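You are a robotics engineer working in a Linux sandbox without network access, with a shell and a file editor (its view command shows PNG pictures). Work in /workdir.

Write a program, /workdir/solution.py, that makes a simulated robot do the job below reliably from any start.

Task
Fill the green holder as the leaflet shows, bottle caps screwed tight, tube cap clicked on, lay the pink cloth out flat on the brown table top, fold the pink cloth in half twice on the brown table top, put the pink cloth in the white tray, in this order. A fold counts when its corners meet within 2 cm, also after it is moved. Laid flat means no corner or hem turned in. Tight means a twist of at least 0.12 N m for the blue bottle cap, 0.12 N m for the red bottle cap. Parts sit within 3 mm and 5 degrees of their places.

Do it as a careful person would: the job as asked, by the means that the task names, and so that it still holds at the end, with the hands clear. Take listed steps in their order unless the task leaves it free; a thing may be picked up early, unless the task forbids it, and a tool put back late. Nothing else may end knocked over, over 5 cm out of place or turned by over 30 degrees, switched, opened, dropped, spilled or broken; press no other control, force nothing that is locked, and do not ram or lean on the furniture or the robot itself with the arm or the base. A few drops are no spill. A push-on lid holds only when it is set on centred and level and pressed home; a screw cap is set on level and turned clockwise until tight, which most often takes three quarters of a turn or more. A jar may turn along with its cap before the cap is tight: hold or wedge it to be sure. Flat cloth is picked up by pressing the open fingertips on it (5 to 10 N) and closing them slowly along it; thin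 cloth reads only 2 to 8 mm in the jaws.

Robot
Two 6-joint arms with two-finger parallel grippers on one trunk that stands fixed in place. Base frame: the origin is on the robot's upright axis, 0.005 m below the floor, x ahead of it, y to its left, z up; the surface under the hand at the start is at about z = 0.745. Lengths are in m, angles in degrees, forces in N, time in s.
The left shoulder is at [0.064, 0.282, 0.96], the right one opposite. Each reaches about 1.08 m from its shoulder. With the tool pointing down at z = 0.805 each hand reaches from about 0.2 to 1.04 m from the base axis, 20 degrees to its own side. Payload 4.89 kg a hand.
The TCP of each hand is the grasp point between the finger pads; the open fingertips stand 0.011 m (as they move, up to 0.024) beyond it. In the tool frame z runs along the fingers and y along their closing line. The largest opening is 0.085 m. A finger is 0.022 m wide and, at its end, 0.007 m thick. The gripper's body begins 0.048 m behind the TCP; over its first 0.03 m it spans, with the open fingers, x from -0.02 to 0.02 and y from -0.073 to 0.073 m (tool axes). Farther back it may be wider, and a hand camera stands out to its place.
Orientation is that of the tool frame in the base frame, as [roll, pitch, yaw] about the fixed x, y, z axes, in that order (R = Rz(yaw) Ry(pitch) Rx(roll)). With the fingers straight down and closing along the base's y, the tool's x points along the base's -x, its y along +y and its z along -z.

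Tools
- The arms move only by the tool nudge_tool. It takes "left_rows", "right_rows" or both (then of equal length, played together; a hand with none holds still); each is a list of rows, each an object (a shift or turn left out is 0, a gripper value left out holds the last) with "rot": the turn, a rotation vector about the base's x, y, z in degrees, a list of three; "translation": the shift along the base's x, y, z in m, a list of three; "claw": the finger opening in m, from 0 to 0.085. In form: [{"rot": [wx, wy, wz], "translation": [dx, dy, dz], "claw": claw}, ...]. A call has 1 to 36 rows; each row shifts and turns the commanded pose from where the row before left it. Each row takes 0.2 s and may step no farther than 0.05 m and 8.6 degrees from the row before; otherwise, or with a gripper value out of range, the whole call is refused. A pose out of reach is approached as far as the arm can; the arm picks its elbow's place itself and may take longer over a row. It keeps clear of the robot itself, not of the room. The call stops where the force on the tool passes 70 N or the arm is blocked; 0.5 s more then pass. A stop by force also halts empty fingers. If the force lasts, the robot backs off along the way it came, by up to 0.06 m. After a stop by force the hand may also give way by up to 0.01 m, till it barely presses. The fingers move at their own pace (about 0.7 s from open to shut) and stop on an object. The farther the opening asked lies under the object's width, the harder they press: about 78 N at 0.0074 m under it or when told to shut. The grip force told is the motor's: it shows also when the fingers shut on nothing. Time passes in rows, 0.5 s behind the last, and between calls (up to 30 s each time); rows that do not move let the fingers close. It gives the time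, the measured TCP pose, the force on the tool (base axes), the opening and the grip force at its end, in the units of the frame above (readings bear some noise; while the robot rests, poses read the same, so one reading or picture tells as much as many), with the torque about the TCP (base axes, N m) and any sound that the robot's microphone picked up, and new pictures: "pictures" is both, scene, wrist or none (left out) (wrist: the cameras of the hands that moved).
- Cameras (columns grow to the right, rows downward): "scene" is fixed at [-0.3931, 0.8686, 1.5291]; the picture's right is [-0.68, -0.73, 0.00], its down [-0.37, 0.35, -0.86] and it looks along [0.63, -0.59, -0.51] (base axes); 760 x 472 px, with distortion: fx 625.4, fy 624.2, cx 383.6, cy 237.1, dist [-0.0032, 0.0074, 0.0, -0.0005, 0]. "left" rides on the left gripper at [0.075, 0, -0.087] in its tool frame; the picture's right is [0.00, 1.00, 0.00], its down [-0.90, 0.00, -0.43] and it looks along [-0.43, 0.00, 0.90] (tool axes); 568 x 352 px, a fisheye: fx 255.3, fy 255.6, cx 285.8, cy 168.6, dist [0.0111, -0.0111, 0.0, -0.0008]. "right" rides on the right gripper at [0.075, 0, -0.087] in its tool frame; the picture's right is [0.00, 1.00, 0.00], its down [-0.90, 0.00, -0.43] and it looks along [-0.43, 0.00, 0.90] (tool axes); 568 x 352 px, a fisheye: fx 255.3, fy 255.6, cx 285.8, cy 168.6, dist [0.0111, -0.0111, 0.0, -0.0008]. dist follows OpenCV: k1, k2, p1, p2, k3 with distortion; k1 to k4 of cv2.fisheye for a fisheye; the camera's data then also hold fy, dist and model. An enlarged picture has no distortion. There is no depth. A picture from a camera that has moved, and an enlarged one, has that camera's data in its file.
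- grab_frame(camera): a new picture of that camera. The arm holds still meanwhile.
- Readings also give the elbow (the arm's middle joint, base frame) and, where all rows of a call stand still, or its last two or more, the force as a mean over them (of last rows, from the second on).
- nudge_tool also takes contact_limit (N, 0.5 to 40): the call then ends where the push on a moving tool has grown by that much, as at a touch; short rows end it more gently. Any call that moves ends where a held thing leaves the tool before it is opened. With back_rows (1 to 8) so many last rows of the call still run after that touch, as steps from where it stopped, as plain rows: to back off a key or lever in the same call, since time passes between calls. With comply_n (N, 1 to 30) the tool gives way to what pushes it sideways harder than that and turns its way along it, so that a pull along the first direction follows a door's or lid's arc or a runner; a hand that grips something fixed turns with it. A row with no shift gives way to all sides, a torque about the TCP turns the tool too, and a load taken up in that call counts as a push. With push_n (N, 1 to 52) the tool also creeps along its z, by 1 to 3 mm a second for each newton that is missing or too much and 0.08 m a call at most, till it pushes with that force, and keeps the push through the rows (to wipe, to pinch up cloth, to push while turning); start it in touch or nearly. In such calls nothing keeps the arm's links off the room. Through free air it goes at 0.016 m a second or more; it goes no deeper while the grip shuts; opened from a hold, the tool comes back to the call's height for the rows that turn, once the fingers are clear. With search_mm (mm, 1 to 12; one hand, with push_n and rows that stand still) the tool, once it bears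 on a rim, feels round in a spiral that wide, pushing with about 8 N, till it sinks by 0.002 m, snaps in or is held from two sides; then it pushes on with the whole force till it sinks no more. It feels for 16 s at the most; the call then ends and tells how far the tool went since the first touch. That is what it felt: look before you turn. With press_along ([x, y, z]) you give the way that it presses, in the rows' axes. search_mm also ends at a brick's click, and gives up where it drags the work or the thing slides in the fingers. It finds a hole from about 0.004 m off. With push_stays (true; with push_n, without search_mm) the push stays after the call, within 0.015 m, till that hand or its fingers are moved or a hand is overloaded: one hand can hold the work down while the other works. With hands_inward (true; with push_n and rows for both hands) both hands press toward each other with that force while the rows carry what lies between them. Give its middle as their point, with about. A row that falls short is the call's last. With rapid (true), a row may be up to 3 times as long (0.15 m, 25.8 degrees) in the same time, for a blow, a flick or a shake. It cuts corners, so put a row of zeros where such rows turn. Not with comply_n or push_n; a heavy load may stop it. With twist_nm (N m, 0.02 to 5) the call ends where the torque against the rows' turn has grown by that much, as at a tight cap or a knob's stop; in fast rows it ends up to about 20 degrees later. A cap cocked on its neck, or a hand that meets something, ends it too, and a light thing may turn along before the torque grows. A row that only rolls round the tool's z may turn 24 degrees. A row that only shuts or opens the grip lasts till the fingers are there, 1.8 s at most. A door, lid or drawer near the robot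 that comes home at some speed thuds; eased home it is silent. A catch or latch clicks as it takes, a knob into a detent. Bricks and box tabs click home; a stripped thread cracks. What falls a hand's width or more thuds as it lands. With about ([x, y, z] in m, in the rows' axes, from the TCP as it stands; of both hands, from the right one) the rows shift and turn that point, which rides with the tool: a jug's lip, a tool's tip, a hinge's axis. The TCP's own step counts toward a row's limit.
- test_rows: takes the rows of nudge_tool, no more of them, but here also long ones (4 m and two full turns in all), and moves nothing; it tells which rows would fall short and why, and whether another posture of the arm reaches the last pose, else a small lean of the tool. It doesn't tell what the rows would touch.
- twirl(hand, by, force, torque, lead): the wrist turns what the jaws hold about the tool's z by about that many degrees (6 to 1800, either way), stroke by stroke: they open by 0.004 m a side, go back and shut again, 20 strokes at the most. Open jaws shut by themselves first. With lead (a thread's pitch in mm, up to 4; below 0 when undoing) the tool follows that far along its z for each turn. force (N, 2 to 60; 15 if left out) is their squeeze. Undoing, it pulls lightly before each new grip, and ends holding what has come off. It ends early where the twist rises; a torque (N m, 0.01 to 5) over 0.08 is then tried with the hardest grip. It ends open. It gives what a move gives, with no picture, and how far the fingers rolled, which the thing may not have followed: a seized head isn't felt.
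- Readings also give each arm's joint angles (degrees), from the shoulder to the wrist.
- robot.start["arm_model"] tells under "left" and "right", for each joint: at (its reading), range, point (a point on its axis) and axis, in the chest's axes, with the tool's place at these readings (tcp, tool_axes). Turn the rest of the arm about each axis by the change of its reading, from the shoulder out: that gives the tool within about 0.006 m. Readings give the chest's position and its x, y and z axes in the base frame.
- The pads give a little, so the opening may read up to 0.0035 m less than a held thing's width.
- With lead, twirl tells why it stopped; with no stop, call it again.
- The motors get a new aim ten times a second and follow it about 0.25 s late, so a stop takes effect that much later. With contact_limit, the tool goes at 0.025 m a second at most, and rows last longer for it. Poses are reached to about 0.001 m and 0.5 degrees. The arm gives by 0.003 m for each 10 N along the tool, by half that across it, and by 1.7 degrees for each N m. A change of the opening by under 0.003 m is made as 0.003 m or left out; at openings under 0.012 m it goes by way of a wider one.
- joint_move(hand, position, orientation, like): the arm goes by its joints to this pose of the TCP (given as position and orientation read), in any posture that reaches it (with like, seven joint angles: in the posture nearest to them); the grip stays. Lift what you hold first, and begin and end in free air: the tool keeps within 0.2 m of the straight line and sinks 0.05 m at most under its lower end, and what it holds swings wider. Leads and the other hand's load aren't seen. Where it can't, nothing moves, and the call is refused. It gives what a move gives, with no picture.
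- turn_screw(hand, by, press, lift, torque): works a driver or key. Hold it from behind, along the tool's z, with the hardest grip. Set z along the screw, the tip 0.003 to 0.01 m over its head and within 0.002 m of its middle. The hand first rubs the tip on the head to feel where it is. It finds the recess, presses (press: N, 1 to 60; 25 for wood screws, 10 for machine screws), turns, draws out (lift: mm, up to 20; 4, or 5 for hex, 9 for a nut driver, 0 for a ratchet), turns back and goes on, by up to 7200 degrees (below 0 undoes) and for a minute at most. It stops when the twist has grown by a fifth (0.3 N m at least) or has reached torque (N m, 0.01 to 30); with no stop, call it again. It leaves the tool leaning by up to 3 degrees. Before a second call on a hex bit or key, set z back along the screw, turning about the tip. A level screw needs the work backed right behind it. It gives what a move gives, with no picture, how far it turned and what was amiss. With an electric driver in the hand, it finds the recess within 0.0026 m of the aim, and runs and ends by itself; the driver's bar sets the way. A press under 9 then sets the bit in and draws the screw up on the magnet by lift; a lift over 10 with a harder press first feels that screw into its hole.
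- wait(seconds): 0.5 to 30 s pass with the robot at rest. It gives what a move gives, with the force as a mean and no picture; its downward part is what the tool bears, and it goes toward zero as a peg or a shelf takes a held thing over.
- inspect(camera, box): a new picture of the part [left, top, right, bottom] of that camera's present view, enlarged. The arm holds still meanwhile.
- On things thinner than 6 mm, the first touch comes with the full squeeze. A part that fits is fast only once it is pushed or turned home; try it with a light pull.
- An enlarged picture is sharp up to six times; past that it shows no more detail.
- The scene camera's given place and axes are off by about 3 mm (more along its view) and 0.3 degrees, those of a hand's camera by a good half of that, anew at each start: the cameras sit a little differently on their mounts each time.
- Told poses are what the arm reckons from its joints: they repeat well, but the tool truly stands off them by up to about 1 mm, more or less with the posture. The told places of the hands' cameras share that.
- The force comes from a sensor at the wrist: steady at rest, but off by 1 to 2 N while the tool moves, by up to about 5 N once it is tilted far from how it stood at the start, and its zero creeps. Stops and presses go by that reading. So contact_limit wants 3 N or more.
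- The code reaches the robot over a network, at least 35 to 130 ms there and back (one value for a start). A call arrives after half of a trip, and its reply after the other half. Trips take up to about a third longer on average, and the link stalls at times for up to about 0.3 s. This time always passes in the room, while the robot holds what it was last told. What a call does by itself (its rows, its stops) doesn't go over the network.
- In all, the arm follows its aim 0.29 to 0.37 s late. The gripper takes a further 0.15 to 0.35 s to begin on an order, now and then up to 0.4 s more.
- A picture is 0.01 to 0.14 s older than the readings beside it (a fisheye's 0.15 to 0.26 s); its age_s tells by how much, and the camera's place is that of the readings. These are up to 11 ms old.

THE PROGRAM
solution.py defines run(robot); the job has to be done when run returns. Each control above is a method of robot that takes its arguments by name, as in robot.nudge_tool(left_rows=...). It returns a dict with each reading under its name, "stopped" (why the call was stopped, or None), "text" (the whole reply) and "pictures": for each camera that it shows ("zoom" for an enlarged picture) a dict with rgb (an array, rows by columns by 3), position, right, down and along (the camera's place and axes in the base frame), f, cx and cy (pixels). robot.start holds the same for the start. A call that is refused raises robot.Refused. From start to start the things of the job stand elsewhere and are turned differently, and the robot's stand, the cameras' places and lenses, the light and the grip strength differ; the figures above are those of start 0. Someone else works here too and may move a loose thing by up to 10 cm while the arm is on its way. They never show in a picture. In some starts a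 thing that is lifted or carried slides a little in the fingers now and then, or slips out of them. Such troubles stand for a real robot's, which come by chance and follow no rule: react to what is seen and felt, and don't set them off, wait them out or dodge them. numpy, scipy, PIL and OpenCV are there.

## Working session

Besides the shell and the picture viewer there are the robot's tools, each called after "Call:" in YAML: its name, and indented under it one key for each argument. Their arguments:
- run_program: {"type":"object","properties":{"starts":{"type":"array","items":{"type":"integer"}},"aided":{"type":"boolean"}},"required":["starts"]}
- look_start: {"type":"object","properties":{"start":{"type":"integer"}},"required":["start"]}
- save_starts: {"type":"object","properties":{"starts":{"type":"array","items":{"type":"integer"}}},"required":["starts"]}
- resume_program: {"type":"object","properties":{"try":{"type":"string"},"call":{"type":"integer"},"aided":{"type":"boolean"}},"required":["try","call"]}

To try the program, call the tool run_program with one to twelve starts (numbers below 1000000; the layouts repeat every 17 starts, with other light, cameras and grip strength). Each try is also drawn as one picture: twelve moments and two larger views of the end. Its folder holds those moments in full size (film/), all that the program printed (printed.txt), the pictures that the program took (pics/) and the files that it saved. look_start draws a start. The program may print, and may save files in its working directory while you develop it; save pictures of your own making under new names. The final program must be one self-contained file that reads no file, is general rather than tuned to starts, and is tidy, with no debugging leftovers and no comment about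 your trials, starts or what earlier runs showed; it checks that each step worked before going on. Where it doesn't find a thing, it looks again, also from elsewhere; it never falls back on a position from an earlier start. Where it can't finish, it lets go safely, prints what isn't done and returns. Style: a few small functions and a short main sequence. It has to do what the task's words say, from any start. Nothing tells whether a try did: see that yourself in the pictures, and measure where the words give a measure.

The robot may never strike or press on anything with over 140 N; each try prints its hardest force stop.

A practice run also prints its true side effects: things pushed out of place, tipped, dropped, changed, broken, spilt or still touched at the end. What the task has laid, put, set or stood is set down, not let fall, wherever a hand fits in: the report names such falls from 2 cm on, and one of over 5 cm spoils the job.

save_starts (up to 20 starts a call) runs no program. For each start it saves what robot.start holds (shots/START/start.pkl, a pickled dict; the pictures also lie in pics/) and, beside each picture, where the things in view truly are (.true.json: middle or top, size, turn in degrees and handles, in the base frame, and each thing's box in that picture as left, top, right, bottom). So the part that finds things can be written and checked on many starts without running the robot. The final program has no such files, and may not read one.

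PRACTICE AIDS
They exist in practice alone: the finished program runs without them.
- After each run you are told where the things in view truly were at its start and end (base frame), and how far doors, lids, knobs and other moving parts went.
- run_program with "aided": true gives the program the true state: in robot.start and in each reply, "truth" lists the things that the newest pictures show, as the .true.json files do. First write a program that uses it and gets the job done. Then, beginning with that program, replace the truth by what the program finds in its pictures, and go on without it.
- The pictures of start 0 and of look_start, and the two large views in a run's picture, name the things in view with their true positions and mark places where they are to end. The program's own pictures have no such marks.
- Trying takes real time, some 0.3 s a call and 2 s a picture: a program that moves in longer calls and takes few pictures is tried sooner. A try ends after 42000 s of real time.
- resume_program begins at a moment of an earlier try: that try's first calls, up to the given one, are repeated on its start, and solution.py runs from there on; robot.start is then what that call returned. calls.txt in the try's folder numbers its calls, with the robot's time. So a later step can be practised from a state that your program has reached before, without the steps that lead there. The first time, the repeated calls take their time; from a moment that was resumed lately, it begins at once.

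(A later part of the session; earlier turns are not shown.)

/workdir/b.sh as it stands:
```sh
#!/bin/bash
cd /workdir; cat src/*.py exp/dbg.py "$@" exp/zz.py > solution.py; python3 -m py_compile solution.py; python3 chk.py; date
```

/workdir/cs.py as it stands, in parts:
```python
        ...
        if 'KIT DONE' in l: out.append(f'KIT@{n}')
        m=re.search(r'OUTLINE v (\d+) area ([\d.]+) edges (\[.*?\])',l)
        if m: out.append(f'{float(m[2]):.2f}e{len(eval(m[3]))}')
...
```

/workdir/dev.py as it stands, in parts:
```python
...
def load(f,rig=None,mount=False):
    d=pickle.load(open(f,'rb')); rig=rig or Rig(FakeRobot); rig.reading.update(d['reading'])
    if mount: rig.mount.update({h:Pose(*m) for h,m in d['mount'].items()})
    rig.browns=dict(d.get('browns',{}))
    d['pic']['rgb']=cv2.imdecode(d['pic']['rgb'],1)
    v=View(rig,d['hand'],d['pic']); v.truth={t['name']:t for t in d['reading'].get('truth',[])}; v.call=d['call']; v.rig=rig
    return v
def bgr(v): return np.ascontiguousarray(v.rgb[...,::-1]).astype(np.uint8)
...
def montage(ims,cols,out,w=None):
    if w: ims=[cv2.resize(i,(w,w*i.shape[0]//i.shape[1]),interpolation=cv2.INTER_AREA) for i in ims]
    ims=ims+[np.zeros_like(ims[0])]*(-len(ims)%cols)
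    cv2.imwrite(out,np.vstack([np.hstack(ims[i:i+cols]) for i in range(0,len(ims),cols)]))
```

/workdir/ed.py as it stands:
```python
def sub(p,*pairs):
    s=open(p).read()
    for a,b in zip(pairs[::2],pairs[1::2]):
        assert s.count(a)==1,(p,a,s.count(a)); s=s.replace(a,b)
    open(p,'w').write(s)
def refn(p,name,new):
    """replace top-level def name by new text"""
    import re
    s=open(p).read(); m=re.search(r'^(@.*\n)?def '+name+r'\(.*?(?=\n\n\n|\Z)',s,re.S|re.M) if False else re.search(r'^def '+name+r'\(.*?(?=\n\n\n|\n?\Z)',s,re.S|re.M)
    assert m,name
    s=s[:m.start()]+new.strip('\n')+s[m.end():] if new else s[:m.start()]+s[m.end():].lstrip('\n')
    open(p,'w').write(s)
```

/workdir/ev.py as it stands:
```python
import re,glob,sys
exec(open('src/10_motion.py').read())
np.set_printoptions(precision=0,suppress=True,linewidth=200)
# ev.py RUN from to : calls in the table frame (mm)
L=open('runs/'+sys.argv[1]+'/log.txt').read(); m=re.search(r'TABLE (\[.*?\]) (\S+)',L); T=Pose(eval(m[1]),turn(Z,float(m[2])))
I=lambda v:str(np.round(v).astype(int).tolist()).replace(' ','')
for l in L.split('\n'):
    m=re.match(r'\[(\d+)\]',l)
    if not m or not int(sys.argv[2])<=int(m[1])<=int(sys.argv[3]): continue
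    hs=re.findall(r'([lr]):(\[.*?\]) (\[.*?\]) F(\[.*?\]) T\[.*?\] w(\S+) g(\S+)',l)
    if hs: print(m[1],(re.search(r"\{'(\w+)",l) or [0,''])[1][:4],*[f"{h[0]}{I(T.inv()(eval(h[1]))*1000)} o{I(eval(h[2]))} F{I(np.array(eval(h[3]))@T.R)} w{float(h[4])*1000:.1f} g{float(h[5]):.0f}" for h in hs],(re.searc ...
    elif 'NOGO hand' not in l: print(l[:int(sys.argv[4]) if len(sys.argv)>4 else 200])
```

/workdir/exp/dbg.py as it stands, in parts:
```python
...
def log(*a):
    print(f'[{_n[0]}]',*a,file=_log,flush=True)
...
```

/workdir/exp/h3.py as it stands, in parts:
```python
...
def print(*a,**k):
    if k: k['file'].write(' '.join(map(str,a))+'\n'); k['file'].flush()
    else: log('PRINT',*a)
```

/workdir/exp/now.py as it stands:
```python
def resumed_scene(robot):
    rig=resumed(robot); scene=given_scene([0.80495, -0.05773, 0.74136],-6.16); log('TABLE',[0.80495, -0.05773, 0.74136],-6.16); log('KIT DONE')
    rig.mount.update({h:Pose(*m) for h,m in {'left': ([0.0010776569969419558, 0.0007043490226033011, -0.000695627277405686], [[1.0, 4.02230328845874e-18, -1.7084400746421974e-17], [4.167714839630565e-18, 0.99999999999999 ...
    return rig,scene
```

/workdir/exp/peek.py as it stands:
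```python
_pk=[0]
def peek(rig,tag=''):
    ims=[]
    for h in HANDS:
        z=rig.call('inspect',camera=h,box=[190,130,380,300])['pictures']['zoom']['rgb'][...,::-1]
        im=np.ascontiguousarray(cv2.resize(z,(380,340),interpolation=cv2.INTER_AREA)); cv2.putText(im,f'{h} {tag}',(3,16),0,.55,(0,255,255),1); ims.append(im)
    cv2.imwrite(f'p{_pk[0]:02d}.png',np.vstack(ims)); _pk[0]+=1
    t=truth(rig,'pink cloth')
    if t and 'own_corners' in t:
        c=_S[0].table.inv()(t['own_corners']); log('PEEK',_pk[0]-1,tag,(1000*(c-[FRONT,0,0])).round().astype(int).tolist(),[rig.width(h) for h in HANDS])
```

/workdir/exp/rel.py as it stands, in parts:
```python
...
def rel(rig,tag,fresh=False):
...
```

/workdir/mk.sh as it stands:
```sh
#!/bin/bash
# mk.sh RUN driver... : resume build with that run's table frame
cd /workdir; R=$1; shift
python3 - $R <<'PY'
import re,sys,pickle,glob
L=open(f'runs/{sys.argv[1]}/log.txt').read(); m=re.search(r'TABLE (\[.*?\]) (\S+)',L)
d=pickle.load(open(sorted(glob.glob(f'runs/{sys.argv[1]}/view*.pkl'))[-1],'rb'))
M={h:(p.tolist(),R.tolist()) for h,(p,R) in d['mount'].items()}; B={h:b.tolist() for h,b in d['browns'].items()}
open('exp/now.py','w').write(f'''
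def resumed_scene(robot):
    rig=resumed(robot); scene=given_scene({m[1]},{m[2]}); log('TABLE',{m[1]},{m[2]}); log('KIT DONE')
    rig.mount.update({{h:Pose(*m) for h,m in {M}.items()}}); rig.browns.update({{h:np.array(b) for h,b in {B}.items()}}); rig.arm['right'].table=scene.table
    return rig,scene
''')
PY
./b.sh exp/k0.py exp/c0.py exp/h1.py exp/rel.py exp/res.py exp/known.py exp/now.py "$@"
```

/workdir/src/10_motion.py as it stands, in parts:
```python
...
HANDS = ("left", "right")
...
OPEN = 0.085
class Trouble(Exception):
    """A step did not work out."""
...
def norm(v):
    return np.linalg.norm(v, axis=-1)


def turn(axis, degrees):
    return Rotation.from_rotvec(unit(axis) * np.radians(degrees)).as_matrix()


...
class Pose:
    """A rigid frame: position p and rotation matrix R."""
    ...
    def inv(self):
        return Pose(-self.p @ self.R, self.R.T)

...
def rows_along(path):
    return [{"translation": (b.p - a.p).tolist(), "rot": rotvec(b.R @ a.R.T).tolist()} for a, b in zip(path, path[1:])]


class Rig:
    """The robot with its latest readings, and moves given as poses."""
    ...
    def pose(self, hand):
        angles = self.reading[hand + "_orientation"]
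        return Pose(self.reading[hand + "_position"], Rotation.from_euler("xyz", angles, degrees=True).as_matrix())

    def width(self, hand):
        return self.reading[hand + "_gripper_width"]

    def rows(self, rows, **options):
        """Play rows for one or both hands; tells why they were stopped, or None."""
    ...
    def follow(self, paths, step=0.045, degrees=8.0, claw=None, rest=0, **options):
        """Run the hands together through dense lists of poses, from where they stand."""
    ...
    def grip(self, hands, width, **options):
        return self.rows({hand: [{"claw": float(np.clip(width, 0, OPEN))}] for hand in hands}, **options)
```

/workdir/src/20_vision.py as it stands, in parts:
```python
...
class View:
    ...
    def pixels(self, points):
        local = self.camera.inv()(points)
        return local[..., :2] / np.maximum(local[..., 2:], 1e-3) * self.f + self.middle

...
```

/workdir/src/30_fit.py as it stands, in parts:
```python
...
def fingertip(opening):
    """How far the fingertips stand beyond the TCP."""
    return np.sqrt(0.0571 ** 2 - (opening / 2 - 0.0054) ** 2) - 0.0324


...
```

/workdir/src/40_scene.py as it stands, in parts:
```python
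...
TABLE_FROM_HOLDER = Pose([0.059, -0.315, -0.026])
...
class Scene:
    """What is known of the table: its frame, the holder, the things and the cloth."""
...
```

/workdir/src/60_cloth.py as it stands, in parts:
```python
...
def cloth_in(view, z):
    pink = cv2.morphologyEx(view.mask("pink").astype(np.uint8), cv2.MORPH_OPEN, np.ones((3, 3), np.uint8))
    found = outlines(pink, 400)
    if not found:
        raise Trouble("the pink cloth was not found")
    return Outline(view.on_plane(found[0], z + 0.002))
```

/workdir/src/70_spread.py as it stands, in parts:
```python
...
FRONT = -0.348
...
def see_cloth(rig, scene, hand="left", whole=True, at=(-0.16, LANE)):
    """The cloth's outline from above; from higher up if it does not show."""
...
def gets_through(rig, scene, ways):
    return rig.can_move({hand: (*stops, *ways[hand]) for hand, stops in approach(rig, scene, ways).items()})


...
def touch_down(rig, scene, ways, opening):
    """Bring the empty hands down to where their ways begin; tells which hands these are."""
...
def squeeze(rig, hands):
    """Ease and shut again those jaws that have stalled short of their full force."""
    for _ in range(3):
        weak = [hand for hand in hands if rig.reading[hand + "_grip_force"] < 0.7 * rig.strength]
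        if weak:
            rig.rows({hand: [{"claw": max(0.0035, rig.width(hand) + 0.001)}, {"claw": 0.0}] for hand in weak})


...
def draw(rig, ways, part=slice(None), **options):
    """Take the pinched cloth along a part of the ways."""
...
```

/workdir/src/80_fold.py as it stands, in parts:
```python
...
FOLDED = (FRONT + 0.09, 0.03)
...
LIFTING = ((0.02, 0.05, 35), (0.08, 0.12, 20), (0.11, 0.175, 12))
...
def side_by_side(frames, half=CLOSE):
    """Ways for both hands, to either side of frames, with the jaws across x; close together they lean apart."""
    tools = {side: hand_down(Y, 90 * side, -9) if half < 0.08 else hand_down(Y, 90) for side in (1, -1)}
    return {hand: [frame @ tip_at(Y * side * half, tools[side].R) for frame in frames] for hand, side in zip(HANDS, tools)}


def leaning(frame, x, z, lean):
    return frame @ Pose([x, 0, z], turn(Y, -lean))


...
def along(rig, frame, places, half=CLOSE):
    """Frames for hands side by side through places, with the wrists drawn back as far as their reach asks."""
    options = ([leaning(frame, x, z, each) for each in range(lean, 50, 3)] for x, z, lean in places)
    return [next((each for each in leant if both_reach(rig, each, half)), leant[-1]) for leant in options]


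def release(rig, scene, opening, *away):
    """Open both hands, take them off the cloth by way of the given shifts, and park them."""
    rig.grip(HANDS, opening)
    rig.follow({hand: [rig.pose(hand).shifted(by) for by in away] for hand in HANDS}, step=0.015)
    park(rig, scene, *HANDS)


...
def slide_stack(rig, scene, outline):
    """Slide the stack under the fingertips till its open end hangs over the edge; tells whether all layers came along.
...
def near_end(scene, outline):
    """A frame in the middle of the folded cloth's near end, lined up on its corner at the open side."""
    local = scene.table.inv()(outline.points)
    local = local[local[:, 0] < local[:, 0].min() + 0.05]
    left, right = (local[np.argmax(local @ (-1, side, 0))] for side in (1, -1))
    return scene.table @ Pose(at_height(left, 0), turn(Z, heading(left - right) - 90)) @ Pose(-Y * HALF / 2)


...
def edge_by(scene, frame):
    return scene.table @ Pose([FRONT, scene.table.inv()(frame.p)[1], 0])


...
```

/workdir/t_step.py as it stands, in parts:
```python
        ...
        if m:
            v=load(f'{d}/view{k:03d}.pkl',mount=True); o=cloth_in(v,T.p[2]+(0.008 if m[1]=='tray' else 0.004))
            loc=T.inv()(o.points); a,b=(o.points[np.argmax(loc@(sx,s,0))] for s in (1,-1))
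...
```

Call:
resume_program:
  try: "runs/096_start159"
  call: 315
  aided: true

```text
start 159: the program ran to its end; ended at 860 s after 28 calls; force stops 0; side effects: wk cloth is still touched; picture: runs/097_start159/film.png
truly, at the start (base frame, m): cleaner dropper bottle middle [0.67, 0.203, 0.782], turned 97.0 degrees; anti-static dropper bottle middle [0.816, 0.439, 0.782], turned -89.0 degrees; yellow dusting brush middle [0.547, 0.352, 0.749], turned 97.0 degrees; purple swab tube middle [0.564, 0.139, 0.778], turned 50.0 degrees; orange dust blower middle [0.686, 0.34, 0.788], turned -91.0 degrees; teal polishing block middle [0.764, 0.09, 0.768], turned 157.0 degrees; blue bottle cap middle [0.662, 0.407, 0.753], turned 69.0 degrees; red bottle cap middle [0.668, 0.279, 0.753], turned 72.0 degrees; white tube cap middle [0.581, 0.185, 0.75], turned 121.0 degrees; pink cloth middle [0.791, -0.087, 0.758], its own corners [[0.814, -0.033, 0.742], [0.85, -0.124, 0.742], [0.829, -0.207, 0.742], [0.733, -0.062, 0.744]], 29% lying open; brown table top top [0.805, -0.058, 0.742], turned -96.0 degrees; tray top [0.62, -0.369, 0.746], turned -96.0 degrees; white tray middle [0.62, -0.369, 0.752], turned -96.0 degrees; wiping kit leaflet middle [0.976, 0.233, 0.874], turned -87.0 degrees
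truly, at the end (base frame, m): cleaner dropper bottle middle [0.791, 0.359, 0.786], turned -96.0 degrees; anti-static dropper bottle middle [0.786, 0.314, 0.786], turned -97.0 degrees; yellow dusting brush middle [0.782, 0.28, 0.803], turned 36.0 degrees; purple swab tube middle [0.779, 0.25, 0.782], turned -16.0 degrees; orange dust blower middle [0.774, 0.209, 0.792], turned -38.0 degrees; teal polishing block middle [0.769, 0.162, 0.772], turned 83.0 degrees; blue bottle cap middle [0.791, 0.359, 0.819], turned 160.0 degrees; red bottle cap middle [0.786, 0.314, 0.819], turned 133.0 degrees; white tube cap middle [0.779, 0.25, 0.816], turned -156.0 degrees; pink cloth middle [0.573, -0.008, 0.866], its own corners [[0.574, 0.063, 0.941], [0.574, 0.064, 0.929], [0.574, 0.057, 0.932], [0.574, 0.06, 0.937]], 5% lying open; brown table top top [0.805, -0.058, 0.742], turned -96.0 degrees; tray top [0.61, -0.344, 0.746], turned -96.0 degrees; white tray middle [0.61, -0.344, 0.752], turned -96.0 degrees
```

```bash
cd /workdir && cat > pk.py <<'E'
import cv2,glob,sys,numpy as np
# pk.py RUN [ids] : peek pictures side by side
fs=sorted(glob.glob(f'runs/{sys.argv[1]}/p[0-9]*.png'))
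if len(sys.argv)>2: fs=[fs[int(i)] for i in sys.argv[2].split(',')]
im=np.hstack([cv2.imread(f) for f in fs]); s=min(1,1700/im.shape[1]); cv2.imwrite('m.png',cv2.resize(im,None,fx=s,fy=s,interpolation=cv2.INTER_AREA))
E
grep PEEK runs/097_start159/log.txt; python3 pk.py 097_start159 1,2,3,4,5
```

```text
[6] PEEK 0 4 [[-16, 98, 7], [-15, 97, -3], [-18, 90, 1], [-15, 94, 2]] [0.0288, 0.0288]
[9] PEEK 1 7 [[-22, 98, 5], [-15, 97, -5], [-18, 90, -4], [-19, 94, -2]] [0.0288, 0.0288]
[12] PEEK 2 10 [[-20, 97, 10], [-12, 97, 1], [-14, 89, 2], [-16, 94, 5]] [0.0188, 0.02]
[15] PEEK 3 13 [[-18, 96, 26], [-12, 96, 16], [-13, 90, 19], [-16, 93, 23]] [0.0188, 0.02]
[18] PEEK 4 16 [[-13, 96, 32], [-7, 96, 22], [-9, 89, 24], [-11, 93, 28]] [0.0036, 0.0072]
[21] PEEK 5 19 [[-14, 95, 32], [-7, 96, 22], [-9, 89, 24], [-11, 93, 28]] [0.0036, 0.0036]
[24] PEEK 6 22 [[6, 97, 72], [11, 97, 61], [10, 90, 63], [8, 93, 68]] [0.0036, 0.0036]
[27] PEEK 7 25 [[105, 95, 200], [105, 96, 188], [106, 89, 191], [106, 92, 196]] [0.0036, 0.0036]
```

View /workdir/m.png

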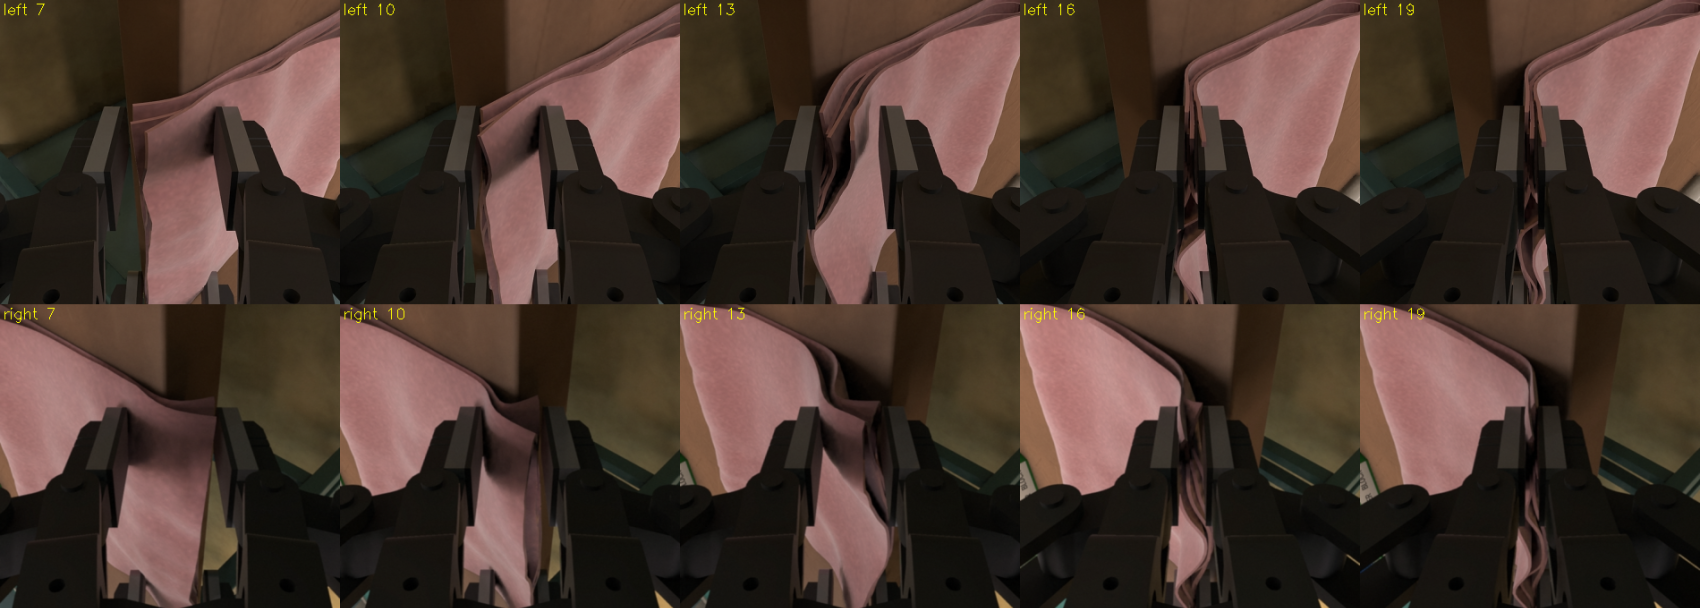

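```bash
cd /workdir && ls runs/097_start159/pics | head -30; python3 - <<'E'
import cv2,glob,numpy as np
fs=sorted(glob.glob('runs/097_start159/pics/*.png'))
ims=[cv2.imread(f) for f in fs]; print([i.shape for i in ims][:4])
sel=[3,7,11,4,8,12]
out=[]
for k in sel:
    i=ims[k]; h,w=i.shape[:2]; out.append(cv2.resize((np.clip((i[int(h*.15):int(h*.65),int(w*.22):int(w*.78)]/255.)**.6*1.2,0,1)*255).astype(np.uint8),(540,432),interpolation=cv2.INTER_CUBIC))
cv2.imwrite('m.png',np.vstack([np.hstack(out[:3]),np.hstack(out[3:])]))
E
```

```text
358_zoom.json
358_zoom.png
361_zoom.json
361_zoom.png
364_zoom.json
364_zoom.png
365_zoom.json
365_zoom.png
367_zoom.json
367_zoom.png
368_zoom.json
368_zoom.png
370_zoom.json
370_zoom.png
371_zoom.json
371_zoom.png
373_zoom.json
373_zoom.png
374_zoom.json
374_zoom.png
376_zoom.json
376_zoom.png
377_zoom.json
377_zoom.png
379_zoom.json
379_zoom.png
380_zoom.json
380_zoom.png
382_zoom.json
382_zoom.png
[(568, 568, 3), (568, 568, 3), (568, 568, 3), (568, 568, 3)]
```

View /workdir/m.png

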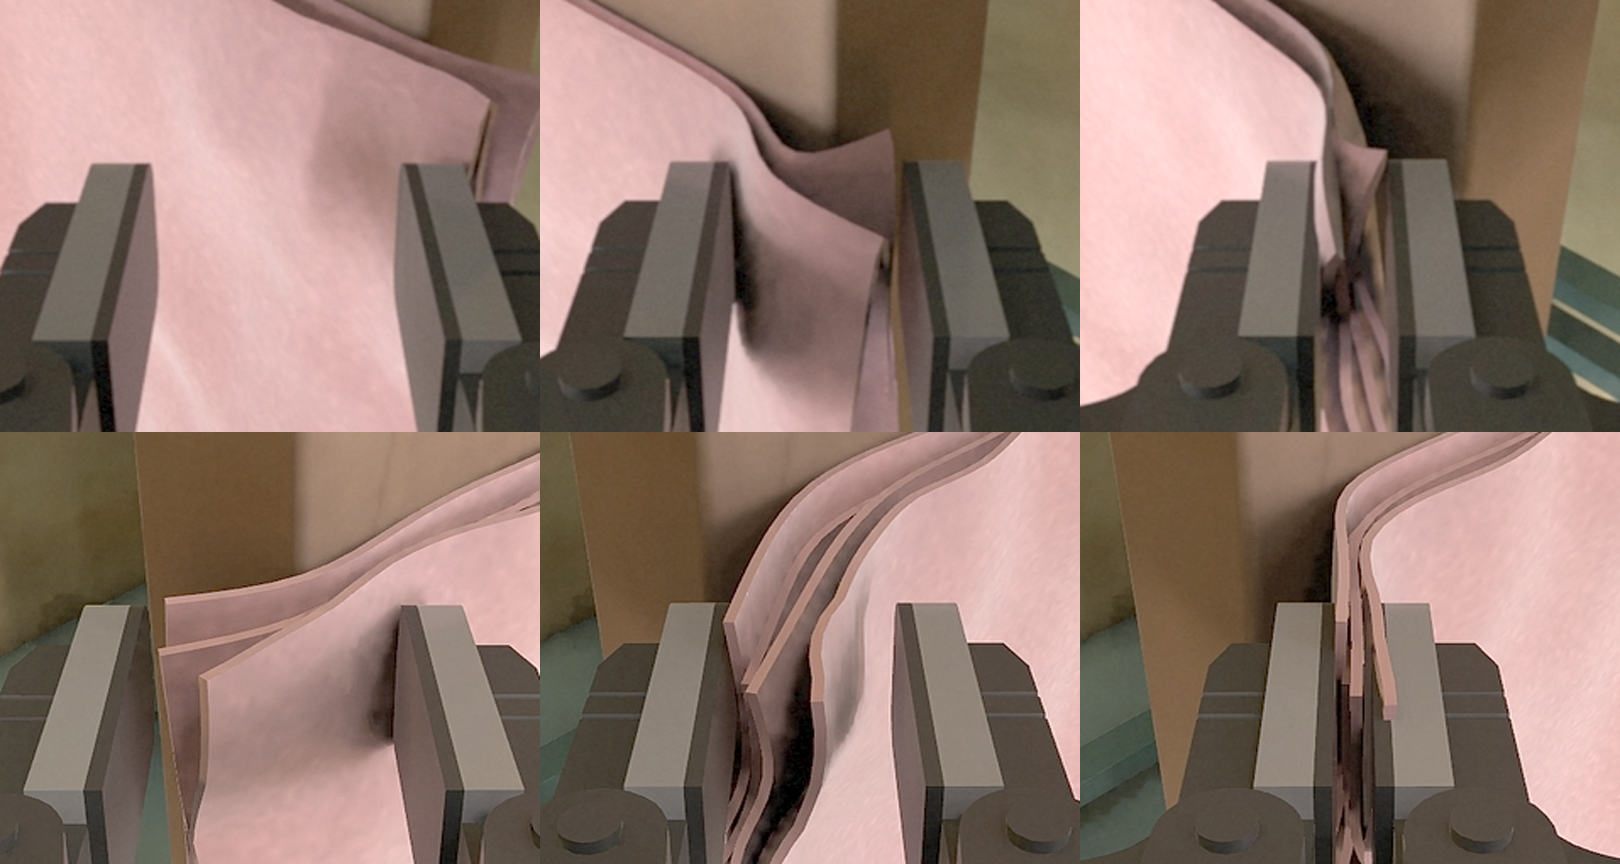

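```bash
cd /workdir && cp src/80_fold.py exp/80_v096.py && python3 - <<'E'
from ed import *
P='src/80_fold.py'
refn(P,'take_at_edge','''def jaws(edge, lean, opening, x, z):
    """Where leaning jaws are whose lower fingertip stands at (x, z) from the table's edge."""
    return leaning(edge, x, z, lean) @ Pose([opening / 2, 0, fingertip(opening) - fingertip(0)])


def take_at_edge(rig, scene, edge, onward, thickness):
    """Bring the lower fingers in under what hangs over the edge, lift it on them and shut the jaws on all layers."""
    for lean in (50, 45, 40, 35, 30):
        opening = min(OPEN, 0.045 / np.sin(np.radians(lean)))
        rising = np.linspace((opening, -0.004, -0.032), (0.02, -0.004, 0.002), 8)
        ways = side_by_side([jaws(edge, lean, *each) for each in [(opening, -0.04, -0.032), *rising]])
        if gets_through(rig, scene, {hand: way[:2] + side_by_side(onward)[hand] for hand, way in ways.items()}):
            break
    else:
        raise Trouble("the hands cannot get at the cloth from the table's edge")
    touch_down(rig, scene, ways, opening)
    rig.follow({hand: way[1:2] for hand, way in ways.items()}, step=0.009)
    rig.rows({hand: [{**row, "claw": claw} for row, claw in zip(rows_along(way[1:]), rising[1:, 0].tolist())] for hand, way in ways.items()})
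    if all(norm(rig.pose(hand).p - way[-1].p) < 0.003 for hand, way in ways.items()):
        rig.grip(HANDS, 0)
        squeeze(rig, HANDS)
    if not all(thickness < rig.width(hand) < 0.01 for hand in HANDS):
        release(rig, scene, 0.02, edge.R @ (-0.025, 0, 0.002), edge.R @ (-0.025, 0, 0.08))
        raise Trouble("not all layers of the cloth were caught")
    return side_by_side(onward)
''')
E
cat > exp/k2.py <<'E'
_rows1=Rig.rows
ON=[False]
def _rows2(self,rows,**k):
    r=_rows1(self,rows,**k)
    if ON[0]:
        ON[0]+=1
        if ON[0] in (4,5,6): peek(self,str(_n[0]))
    return r
Rig.rows=_rows2
def run(robot):
    global STACK_OVER
    rig,scene=resumed_scene(robot); rig.strength=72
    o=see_cloth(rig,scene,at=FOLDED); rel(rig,'fold2')
    if OVER:
        STACK_OVER=OVER; slide_stack(rig,scene,o); rel(rig,'slid')
    edge=edge_by(scene,near_end(scene,o))
    ON[0]=1
    ways=take_at_edge(rig,scene,edge,along(rig,edge,LIFTING),0.003); ON[0]=0
    draw(rig,ways,slice(3),step=0.02,rest=2); peek(rig,'up')
OVER=0
E
./mk.sh 096_start159 exp/peek.py exp/k2.py
```

```text
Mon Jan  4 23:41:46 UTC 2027
```

Call:
resume_program:
  try: "runs/096_start159"
  call: 315
  aided: true

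```text
start 159: the program ran to its end; ended at 858 s after 19 calls; force stops 0; side effects: wk cloth is still touched; picture: runs/098_start159/film.png
truly, at the start (base frame, m): cleaner dropper bottle middle [0.67, 0.203, 0.782], turned 97.0 degrees; anti-static dropper bottle middle [0.816, 0.439, 0.782], turned -89.0 degrees; yellow dusting brush middle [0.547, 0.352, 0.749], turned 97.0 degrees; purple swab tube middle [0.564, 0.139, 0.778], turned 50.0 degrees; orange dust blower middle [0.686, 0.34, 0.788], turned -91.0 degrees; teal polishing block middle [0.764, 0.09, 0.768], turned 157.0 degrees; blue bottle cap middle [0.662, 0.407, 0.753], turned 69.0 degrees; red bottle cap middle [0.668, 0.279, 0.753], turned 72.0 degrees; white tube cap middle [0.581, 0.185, 0.75], turned 121.0 degrees; pink cloth middle [0.791, -0.087, 0.758], its own corners [[0.814, -0.033, 0.742], [0.85, -0.124, 0.742], [0.829, -0.207, 0.742], [0.733, -0.062, 0.744]], 29% lying open; brown table top top [0.805, -0.058, 0.742], turned -96.0 degrees; tray top [0.62, -0.369, 0.746], turned -96.0 degrees; white tray middle [0.62, -0.369, 0.752], turned -96.0 degrees; wiping kit leaflet middle [0.976, 0.233, 0.874], turned -87.0 degrees
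truly, at the end (base frame, m): cleaner dropper bottle middle [0.791, 0.359, 0.786], turned -96.0 degrees; anti-static dropper bottle middle [0.786, 0.314, 0.786], turned -97.0 degrees; yellow dusting brush middle [0.782, 0.28, 0.803], turned 36.0 degrees; purple swab tube middle [0.779, 0.25, 0.782], turned -16.0 degrees; orange dust blower middle [0.774, 0.209, 0.792], turned -38.0 degrees; teal polishing block middle [0.769, 0.162, 0.772], turned 83.0 degrees; blue bottle cap middle [0.791, 0.359, 0.819], turned 160.0 degrees; red bottle cap middle [0.786, 0.314, 0.819], turned 133.0 degrees; white tube cap middle [0.779, 0.25, 0.816], turned -156.0 degrees; pink cloth middle [0.575, -0.007, 0.866], its own corners [[0.575, 0.065, 0.935], [0.573, 0.064, 0.932], [0.572, 0.057, 0.935], [0.574, 0.061, 0.934]], 6% lying open; brown table top top [0.805, -0.058, 0.742], turned -96.0 degrees; tray top [0.61, -0.344, 0.746], turned -96.0 degrees; white tray middle [0.61, -0.344, 0.752], turned -96.0 degrees
```

```bash
cd /workdir && cat > pk.py <<'E'
import cv2,glob,sys,numpy as np
# pk.py RUN [ids] : peek pictures side by side
fs=sorted(glob.glob(f'runs/{sys.argv[1]}/p[0-9]*.png'))
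if len(sys.argv)>2: fs=[fs[int(i)] for i in sys.argv[2].split(',')]
im=np.hstack([cv2.imread(f) for f in fs]); im=np.vstack([im[:230],im[340:570]]); im=(np.clip((im/255.)**.65*1.15,0,1)*255).astype(np.uint8); s=min(1,1700/im.shape[1]); cv2.imwrite('m.png',cv2.resize(im,None,fx=s,fy=s,interpolation=cv2.INTER_AREA))
E
python3 ev.py 098_start159 3 30 | grep -v NOGO; python3 pk.py 098_start159
```

```text
5  l[-378,82,33] o[135,6,78] F[0,2,2] w64.3 g0 r[-378,-36,33] o[-135,6,-90] F[0,1,2] w64.3 g0 
6 cont l[-378,81,4] o[135,6,78] F[-1,2,2] w64.3 g0 r[-378,-36,6] o[-134,6,-90] F[0,1,2] w64.3 g0 
7  l[-342,82,3] o[135,6,78] F[0,1,1] w64.3 g0 r[-342,-36,3] o[-134,6,-90] F[0,1,2] w64.3 g0 
[9] PEEK 0 7 [[-16, 98, 8], [-15, 97, -2], [-18, 90, 1], [-15, 94, 2]] [0.0643, 0.0643]
10  l[-362,81,26] o[135,6,78] F[0,2,1] w19.6 g0 r[-362,-36,26] o[-135,6,-90] F[0,0,1] w20.0 g0 
[12] PEEK 1 10 [[-13, 98, 19], [-14, 96, 13], [-16, 89, 17], [-13, 94, 16]] [0.0196, 0.02]
13  l[-361,81,26] o[135,6,78] F[2,1,4] w4.0 g72 r[-362,-36,26] o[-135,6,-90] F[1,0,3] w3.6 g72 
[15] PEEK 2 13 [[-10, 98, 25], [-8, 96, 20], [-11, 89, 23], [-9, 93, 22]] [0.004, 0.0036]
[15] SCOOPW 0.004,0.0036
16  l[-244,82,198] o[168,9,82] F[0,0,0] w4.0 g72 r[-244,-36,198] o[-168,9,-94] F[0,1,1] w3.6 g72 
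[18] PEEK 3 up [[106, 97, 194], [104, 96, 191], [104, 89, 194], [106, 93, 193]] [0.004, 0.0036]
```

View /workdir/m.png

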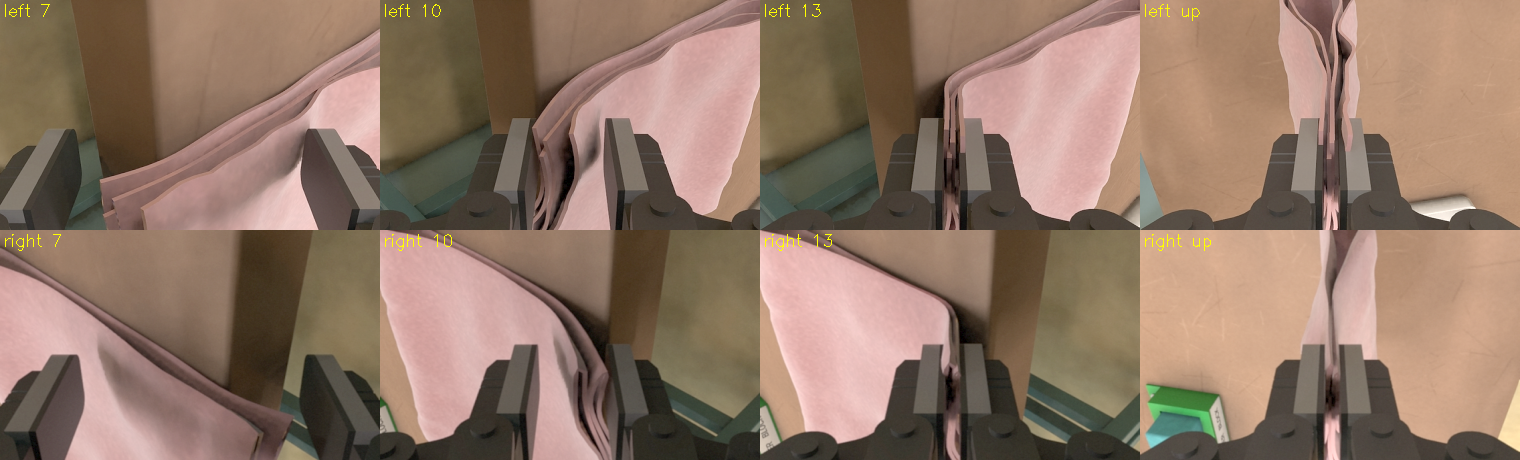

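```bash
cd /workdir && sed -i 's/^OVER=0$/OVER=0.03/' exp/k2.py && ./mk.sh 096_start159 exp/peek.py exp/k2.py
```

```text
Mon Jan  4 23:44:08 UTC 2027
```

Call:
resume_program:
  try: "runs/096_start159"
  call: 315
  aided: true

```text
start 159: the program ran to its end; ended at 899 s after 33 calls; force stops 0; side effects: wk cloth is still touched; picture: runs/099_start159/film.png
truly, at the start (base frame, m): cleaner dropper bottle middle [0.67, 0.203, 0.782], turned 97.0 degrees; anti-static dropper bottle middle [0.816, 0.439, 0.782], turned -89.0 degrees; yellow dusting brush middle [0.547, 0.352, 0.749], turned 97.0 degrees; purple swab tube middle [0.564, 0.139, 0.778], turned 50.0 degrees; orange dust blower middle [0.686, 0.34, 0.788], turned -91.0 degrees; teal polishing block middle [0.764, 0.09, 0.768], turned 157.0 degrees; blue bottle cap middle [0.662, 0.407, 0.753], turned 69.0 degrees; red bottle cap middle [0.668, 0.279, 0.753], turned 72.0 degrees; white tube cap middle [0.581, 0.185, 0.75], turned 121.0 degrees; pink cloth middle [0.791, -0.087, 0.758], its own corners [[0.814, -0.033, 0.742], [0.85, -0.124, 0.742], [0.829, -0.207, 0.742], [0.733, -0.062, 0.744]], 29% lying open; brown table top top [0.805, -0.058, 0.742], turned -96.0 degrees; tray top [0.62, -0.369, 0.746], turned -96.0 degrees; white tray middle [0.62, -0.369, 0.752], turned -96.0 degrees; wiping kit leaflet middle [0.976, 0.233, 0.874], turned -87.0 degrees
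truly, at the end (base frame, m): cleaner dropper bottle middle [0.791, 0.359, 0.786], turned -96.0 degrees; anti-static dropper bottle middle [0.786, 0.314, 0.786], turned -97.0 degrees; yellow dusting brush middle [0.782, 0.28, 0.803], turned 36.0 degrees; purple swab tube middle [0.779, 0.25, 0.782], turned -16.0 degrees; orange dust blower middle [0.774, 0.209, 0.792], turned -38.0 degrees; teal polishing block middle [0.769, 0.162, 0.772], turned 83.0 degrees; blue bottle cap middle [0.791, 0.359, 0.819], turned 160.0 degrees; red bottle cap middle [0.786, 0.314, 0.819], turned 133.0 degrees; white tube cap middle [0.779, 0.25, 0.816], turned -156.0 degrees; pink cloth middle [0.573, -0.008, 0.891], its own corners [[0.57, 0.064, 0.944], [0.574, 0.064, 0.928], [0.572, 0.057, 0.932], [0.571, 0.061, 0.936]], 7% lying open; brown table top top [0.805, -0.058, 0.742], turned -96.0 degrees; tray top [0.61, -0.344, 0.746], turned -96.0 degrees; white tray middle [0.61, -0.344, 0.752], turned -96.0 degrees
```

```bash
cd /workdir && grep -E "PEEK|REL|NEAREND|SPINE" runs/099_start159/log.txt; python3 pk.py 099_start159
```

```text
[2] REL fold2 [[1, 2, -4], [-2, -5, -1], [1, -1, 0], [0, 3, 6]] max 11 [-0.364  0.095]
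[2] NEAREND [[-364.0, 98.0], [-365.0, -52.0]]
[7] REL slid [[3, 3, -5], [0, -5, -2], [-1, -1, 1], [-3, 3, 6]] max 12 [-0.379   0.0944]
[12] SPINE True [89.9 90.6]
[12] REL slid [[5, 2, -4], [2, -5, -3], [0, 0, 1], [-7, 3, 6]] max 14 [-0.373  0.095]
[12] NEAREND [[-364.0, 98.0], [-365.0, -52.0]]
[20] PEEK 0 18 [[-21, 97, -10], [-12, 98, -20], [-13, 90, -19], [-15, 95, -16]] [0.0704, 0.0704]
[23] PEEK 1 21 [[-20, 96, 25], [-10, 96, 13], [-12, 89, 15], [-14, 93, 18]] [0.018, 0.0192]
[26] PEEK 2 24 [[-16, 95, 28], [-5, 95, 17], [-7, 88, 19], [-11, 93, 22]] [0.0072, 0.0096]
[32] PEEK 3 up [[101, 96, 203], [105, 96, 187], [104, 89, 191], [103, 93, 195]] [0.0068, 0.0088]
```

View /workdir/m.png

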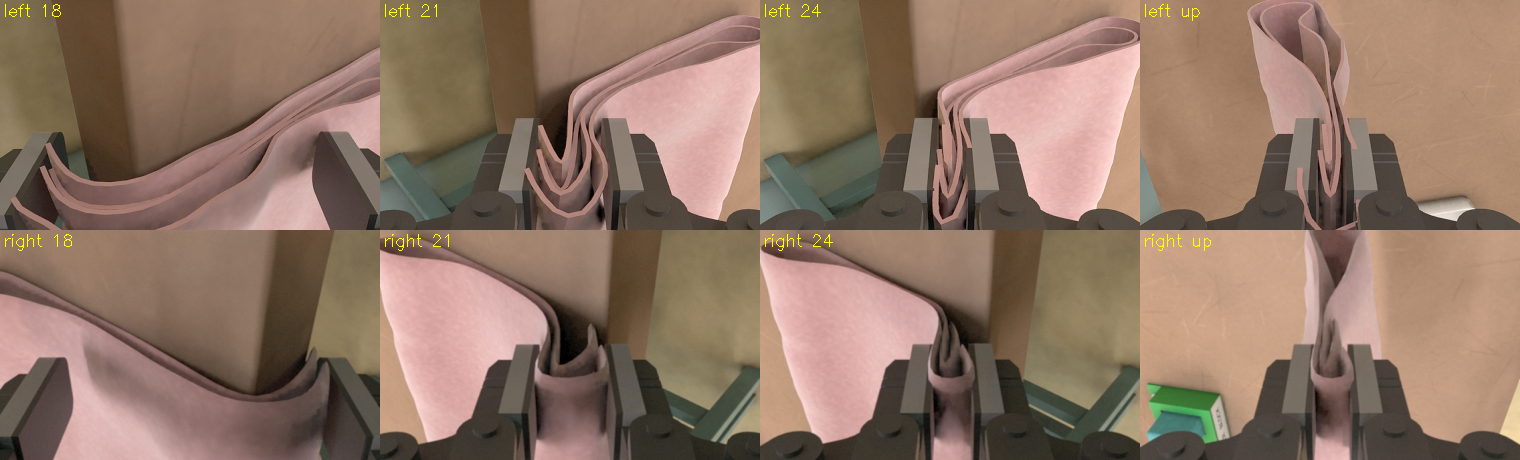

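```bash
cd /workdir && sed -i 's/^OVER=0.03$/OVER=0.023/' exp/k2.py && sed -i 's/0.045 \/ np.sin/0.05 \/ np.sin/; s/-0.004, -0.032)/-0.004, -0.037)/; s/-0.04, -0.032)/-0.04, -0.037)/' src/80_fold.py && ./mk.sh 096_start159 exp/peek.py exp/k2.py
```

```text
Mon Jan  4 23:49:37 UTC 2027
```

Call:
resume_program:
  try: "runs/096_start159"
  call: 315
  aided: true

```text
start 159: the program ran to its end; ended at 877 s after 30 calls; force stops 0; side effects: wk cloth is still touched; picture: runs/100_start159/film.png
truly, at the start (base frame, m): cleaner dropper bottle middle [0.67, 0.203, 0.782], turned 97.0 degrees; anti-static dropper bottle middle [0.816, 0.439, 0.782], turned -89.0 degrees; yellow dusting brush middle [0.547, 0.352, 0.749], turned 97.0 degrees; purple swab tube middle [0.564, 0.139, 0.778], turned 50.0 degrees; orange dust blower middle [0.686, 0.34, 0.788], turned -91.0 degrees; teal polishing block middle [0.764, 0.09, 0.768], turned 157.0 degrees; blue bottle cap middle [0.662, 0.407, 0.753], turned 69.0 degrees; red bottle cap middle [0.668, 0.279, 0.753], turned 72.0 degrees; white tube cap middle [0.581, 0.185, 0.75], turned 121.0 degrees; pink cloth middle [0.791, -0.087, 0.758], its own corners [[0.814, -0.033, 0.742], [0.85, -0.124, 0.742], [0.829, -0.207, 0.742], [0.733, -0.062, 0.744]], 29% lying open; brown table top top [0.805, -0.058, 0.742], turned -96.0 degrees; tray top [0.62, -0.369, 0.746], turned -96.0 degrees; white tray middle [0.62, -0.369, 0.752], turned -96.0 degrees; wiping kit leaflet middle [0.976, 0.233, 0.874], turned -87.0 degrees
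truly, at the end (base frame, m): cleaner dropper bottle middle [0.791, 0.359, 0.786], turned -96.0 degrees; anti-static dropper bottle middle [0.786, 0.314, 0.786], turned -97.0 degrees; yellow dusting brush middle [0.782, 0.28, 0.803], turned 36.0 degrees; purple swab tube middle [0.779, 0.25, 0.782], turned -16.0 degrees; orange dust blower middle [0.774, 0.209, 0.792], turned -38.0 degrees; teal polishing block middle [0.769, 0.162, 0.772], turned 83.0 degrees; blue bottle cap middle [0.791, 0.359, 0.819], turned 160.0 degrees; red bottle cap middle [0.786, 0.314, 0.819], turned 133.0 degrees; white tube cap middle [0.779, 0.25, 0.816], turned -156.0 degrees; pink cloth middle [0.575, -0.008, 0.874], its own corners [[0.572, 0.062, 0.949], [0.572, 0.064, 0.936], [0.572, 0.057, 0.939], [0.572, 0.06, 0.943]], 7% lying open; brown table top top [0.805, -0.058, 0.742], turned -96.0 degrees; tray top [0.61, -0.344, 0.746], turned -96.0 degrees; white tray middle [0.61, -0.344, 0.752], turned -96.0 degrees
```

```bash
cd /workdir && grep -E "PEEK|REL|NEAREND|SPINE" runs/100_start159/log.txt; python3 pk.py 100_start159; python3 - <<'E'
from dev import *
import json,re
L=open('runs/100_start159/log.txt').read(); m=re.search(r'TABLE (\[.*?\]) (\S+)',L); T=Pose(eval(m[1]),turn(Z,float(m[2])))
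fs=sorted(glob.glob('runs/100_start159/pics/*.png'))[-8:-6]
out=[]
for f in fs:
    j=json.load(open(f[:-3]+'json')); im=cv2.imread(f); im=(np.clip((im/255.)**.65*1.15,0,1)*255).astype(np.uint8)
    C=Pose(j['position'],np.c_[j['right'],j['down'],j['along']])
    for z in (0,-0.02,-0.03,-0.04):
        for y in np.arange(-0.16,0.2,0.008):
            p=C.inv()(T([FRONT,y,z]))
            if p[2]>0.02: cv2.circle(im,(int(p[0]/p[2]*j['f']+j['cx']),int(p[1]/p[2]*j['f']+j['cy'])),2,(0,255,255),-1)
    out.append(im[:230])
a=cv2.imread('m.png'); b=np.hstack(out); b=np.pad(b,((0,0),(0,a.shape[1]-b.shape[1]),(0,0))); cv2.imwrite('m.png',np.vstack([a,b]))
E
```

```text
[2] REL fold2 [[1, 2, -4], [-2, -5, -1], [1, -1, 0], [0, 3, 6]] max 11 [-0.364  0.095]
[2] NEAREND [[-364.0, 98.0], [-365.0, -52.0]]
[7] REL slid [[3, 2, -5], [1, -5, -3], [-1, -1, 1], [-2, 4, 7]] max 13 [-0.3703  0.0955]
[12] SPINE True [89.9 90.3]
[12] REL slid [[4, 2, -4], [1, -5, -2], [-1, 0, 0], [-4, 3, 6]] max 12 [-0.3711  0.0955]
[12] NEAREND [[-364.0, 98.0], [-365.0, -52.0]]
[20] PEEK 0 18 [[-27, 98, 3], [-20, 98, -7], [-22, 91, -5], [-24, 95, -3]] [0.0784, 0.078]
[23] PEEK 1 21 [[-25, 92, 32], [-18, 95, 20], [-19, 89, 24], [-21, 91, 27]] [0.02, 0.0196]
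[26] PEEK 2 24 [[-18, 94, 39], [-11, 96, 26], [-13, 89, 30], [-15, 91, 33]] [0.004, 0.0036]
[29] PEEK 3 up [[104, 94, 208], [103, 96, 195], [104, 89, 198], [104, 92, 202]] [0.004, 0.0036]
```

View /workdir/m.png

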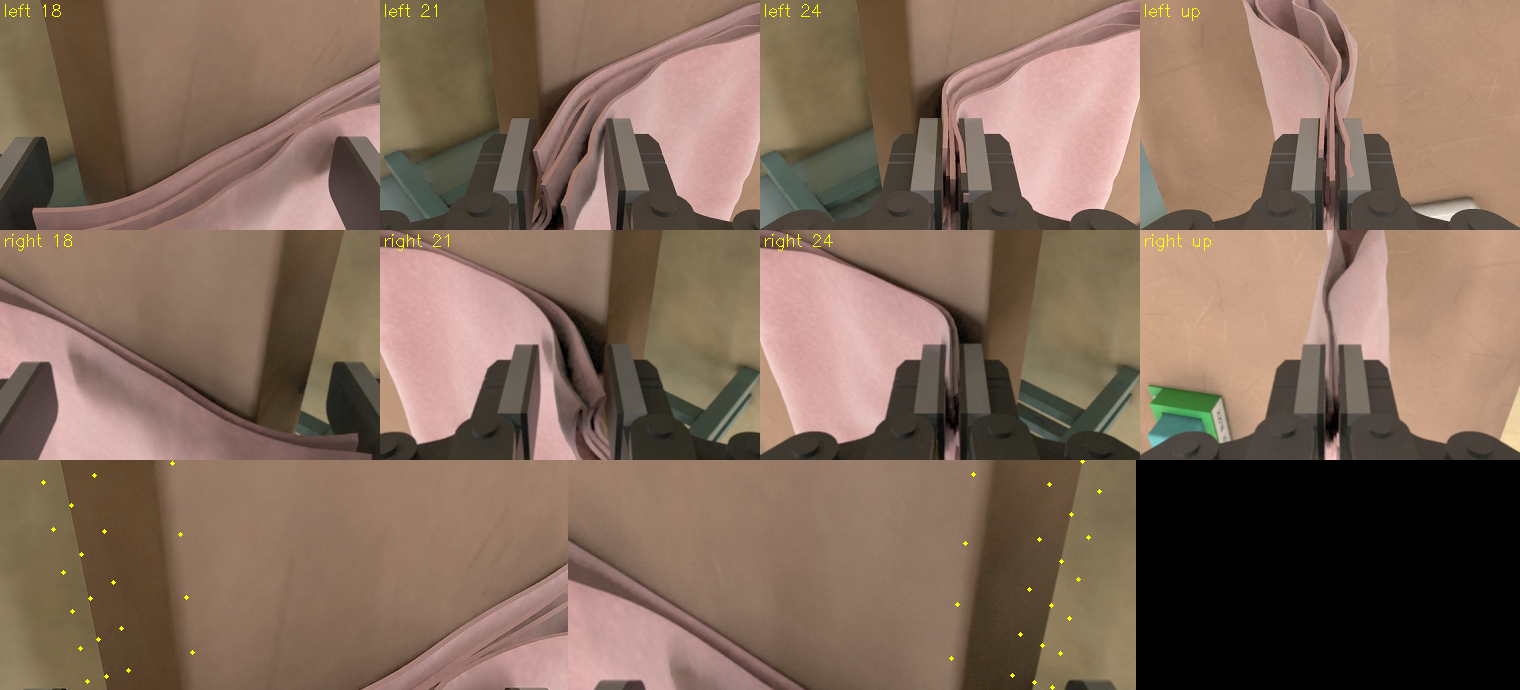

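```bash
cd /workdir && cat > sl.py <<'E'
from dev import *
import re
# sl.py GLOB: outlines before (green) and after (red) each slide, in the hands' frame
ims=[]
for d in sorted(glob.glob('runs/'+sys.argv[1])):
    L=open(d+'/log.txt').read(); m=re.search(r'TABLE (\[.*?\]) (\S+)',L); T=Pose(eval(m[1]),turn(Z,float(m[2]))); sc=Scene(T@TABLE_FROM_HOLDER.inv()); ks=[]
    for l in L.split('\n'):
        m=re.search(r'OUTLINE v (\d+)',l)
        if m: ks.append(int(m[1]))
        m=re.search(r'REL slid .* max (\d+)',l)
        if m: mx=m[1]
        if 'SPINE' in l:
            vs=[load(f'{d}/view{k:03d}.pkl',mount=True) for k in ks[-2:]]; os_=[cloth_in(v,sc.z) for v in vs]
            brink=near_end(sc,os_[0])@Pose(X*float(sys.argv[2])); edge=edge_by(sc,brink)
            xs,ys=np.meshgrid(np.arange(0.165,-0.035,-0.00065),np.arange(0.1,-0.1,-0.00065),indexing='ij')
            px=vs[1].pixels(edge(np.dstack([xs,ys,0*xs+0.002]))).astype(np.float32); im=cv2.remap(bgr(vs[1]),px[...,0],px[...,1],cv2.INTER_CUBIC)
            a,b=brink.inv()(os_[0].points),edge.inv()(os_[1].points)
            cv2.polylines(im,[np.int32(np.c_[(0.1-a[:,1]),(0.165-a[:,0])]/0.00065)],True,(0,255,0))
            dd=KDTree(a).query(b)[0]
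            cv2.putText(im,f"{d.split('start')[1]} true{mx} H{dd.max()*1000:.1f} m{dd.mean()*1000:.1f}",(2,14),0,.5,(255,255,0),1); ims.append(im)
montage(ims,min(len(ims),5),'m.png')
E
python3 sl.py '096*' 0.017
```

```text
(no output)
```

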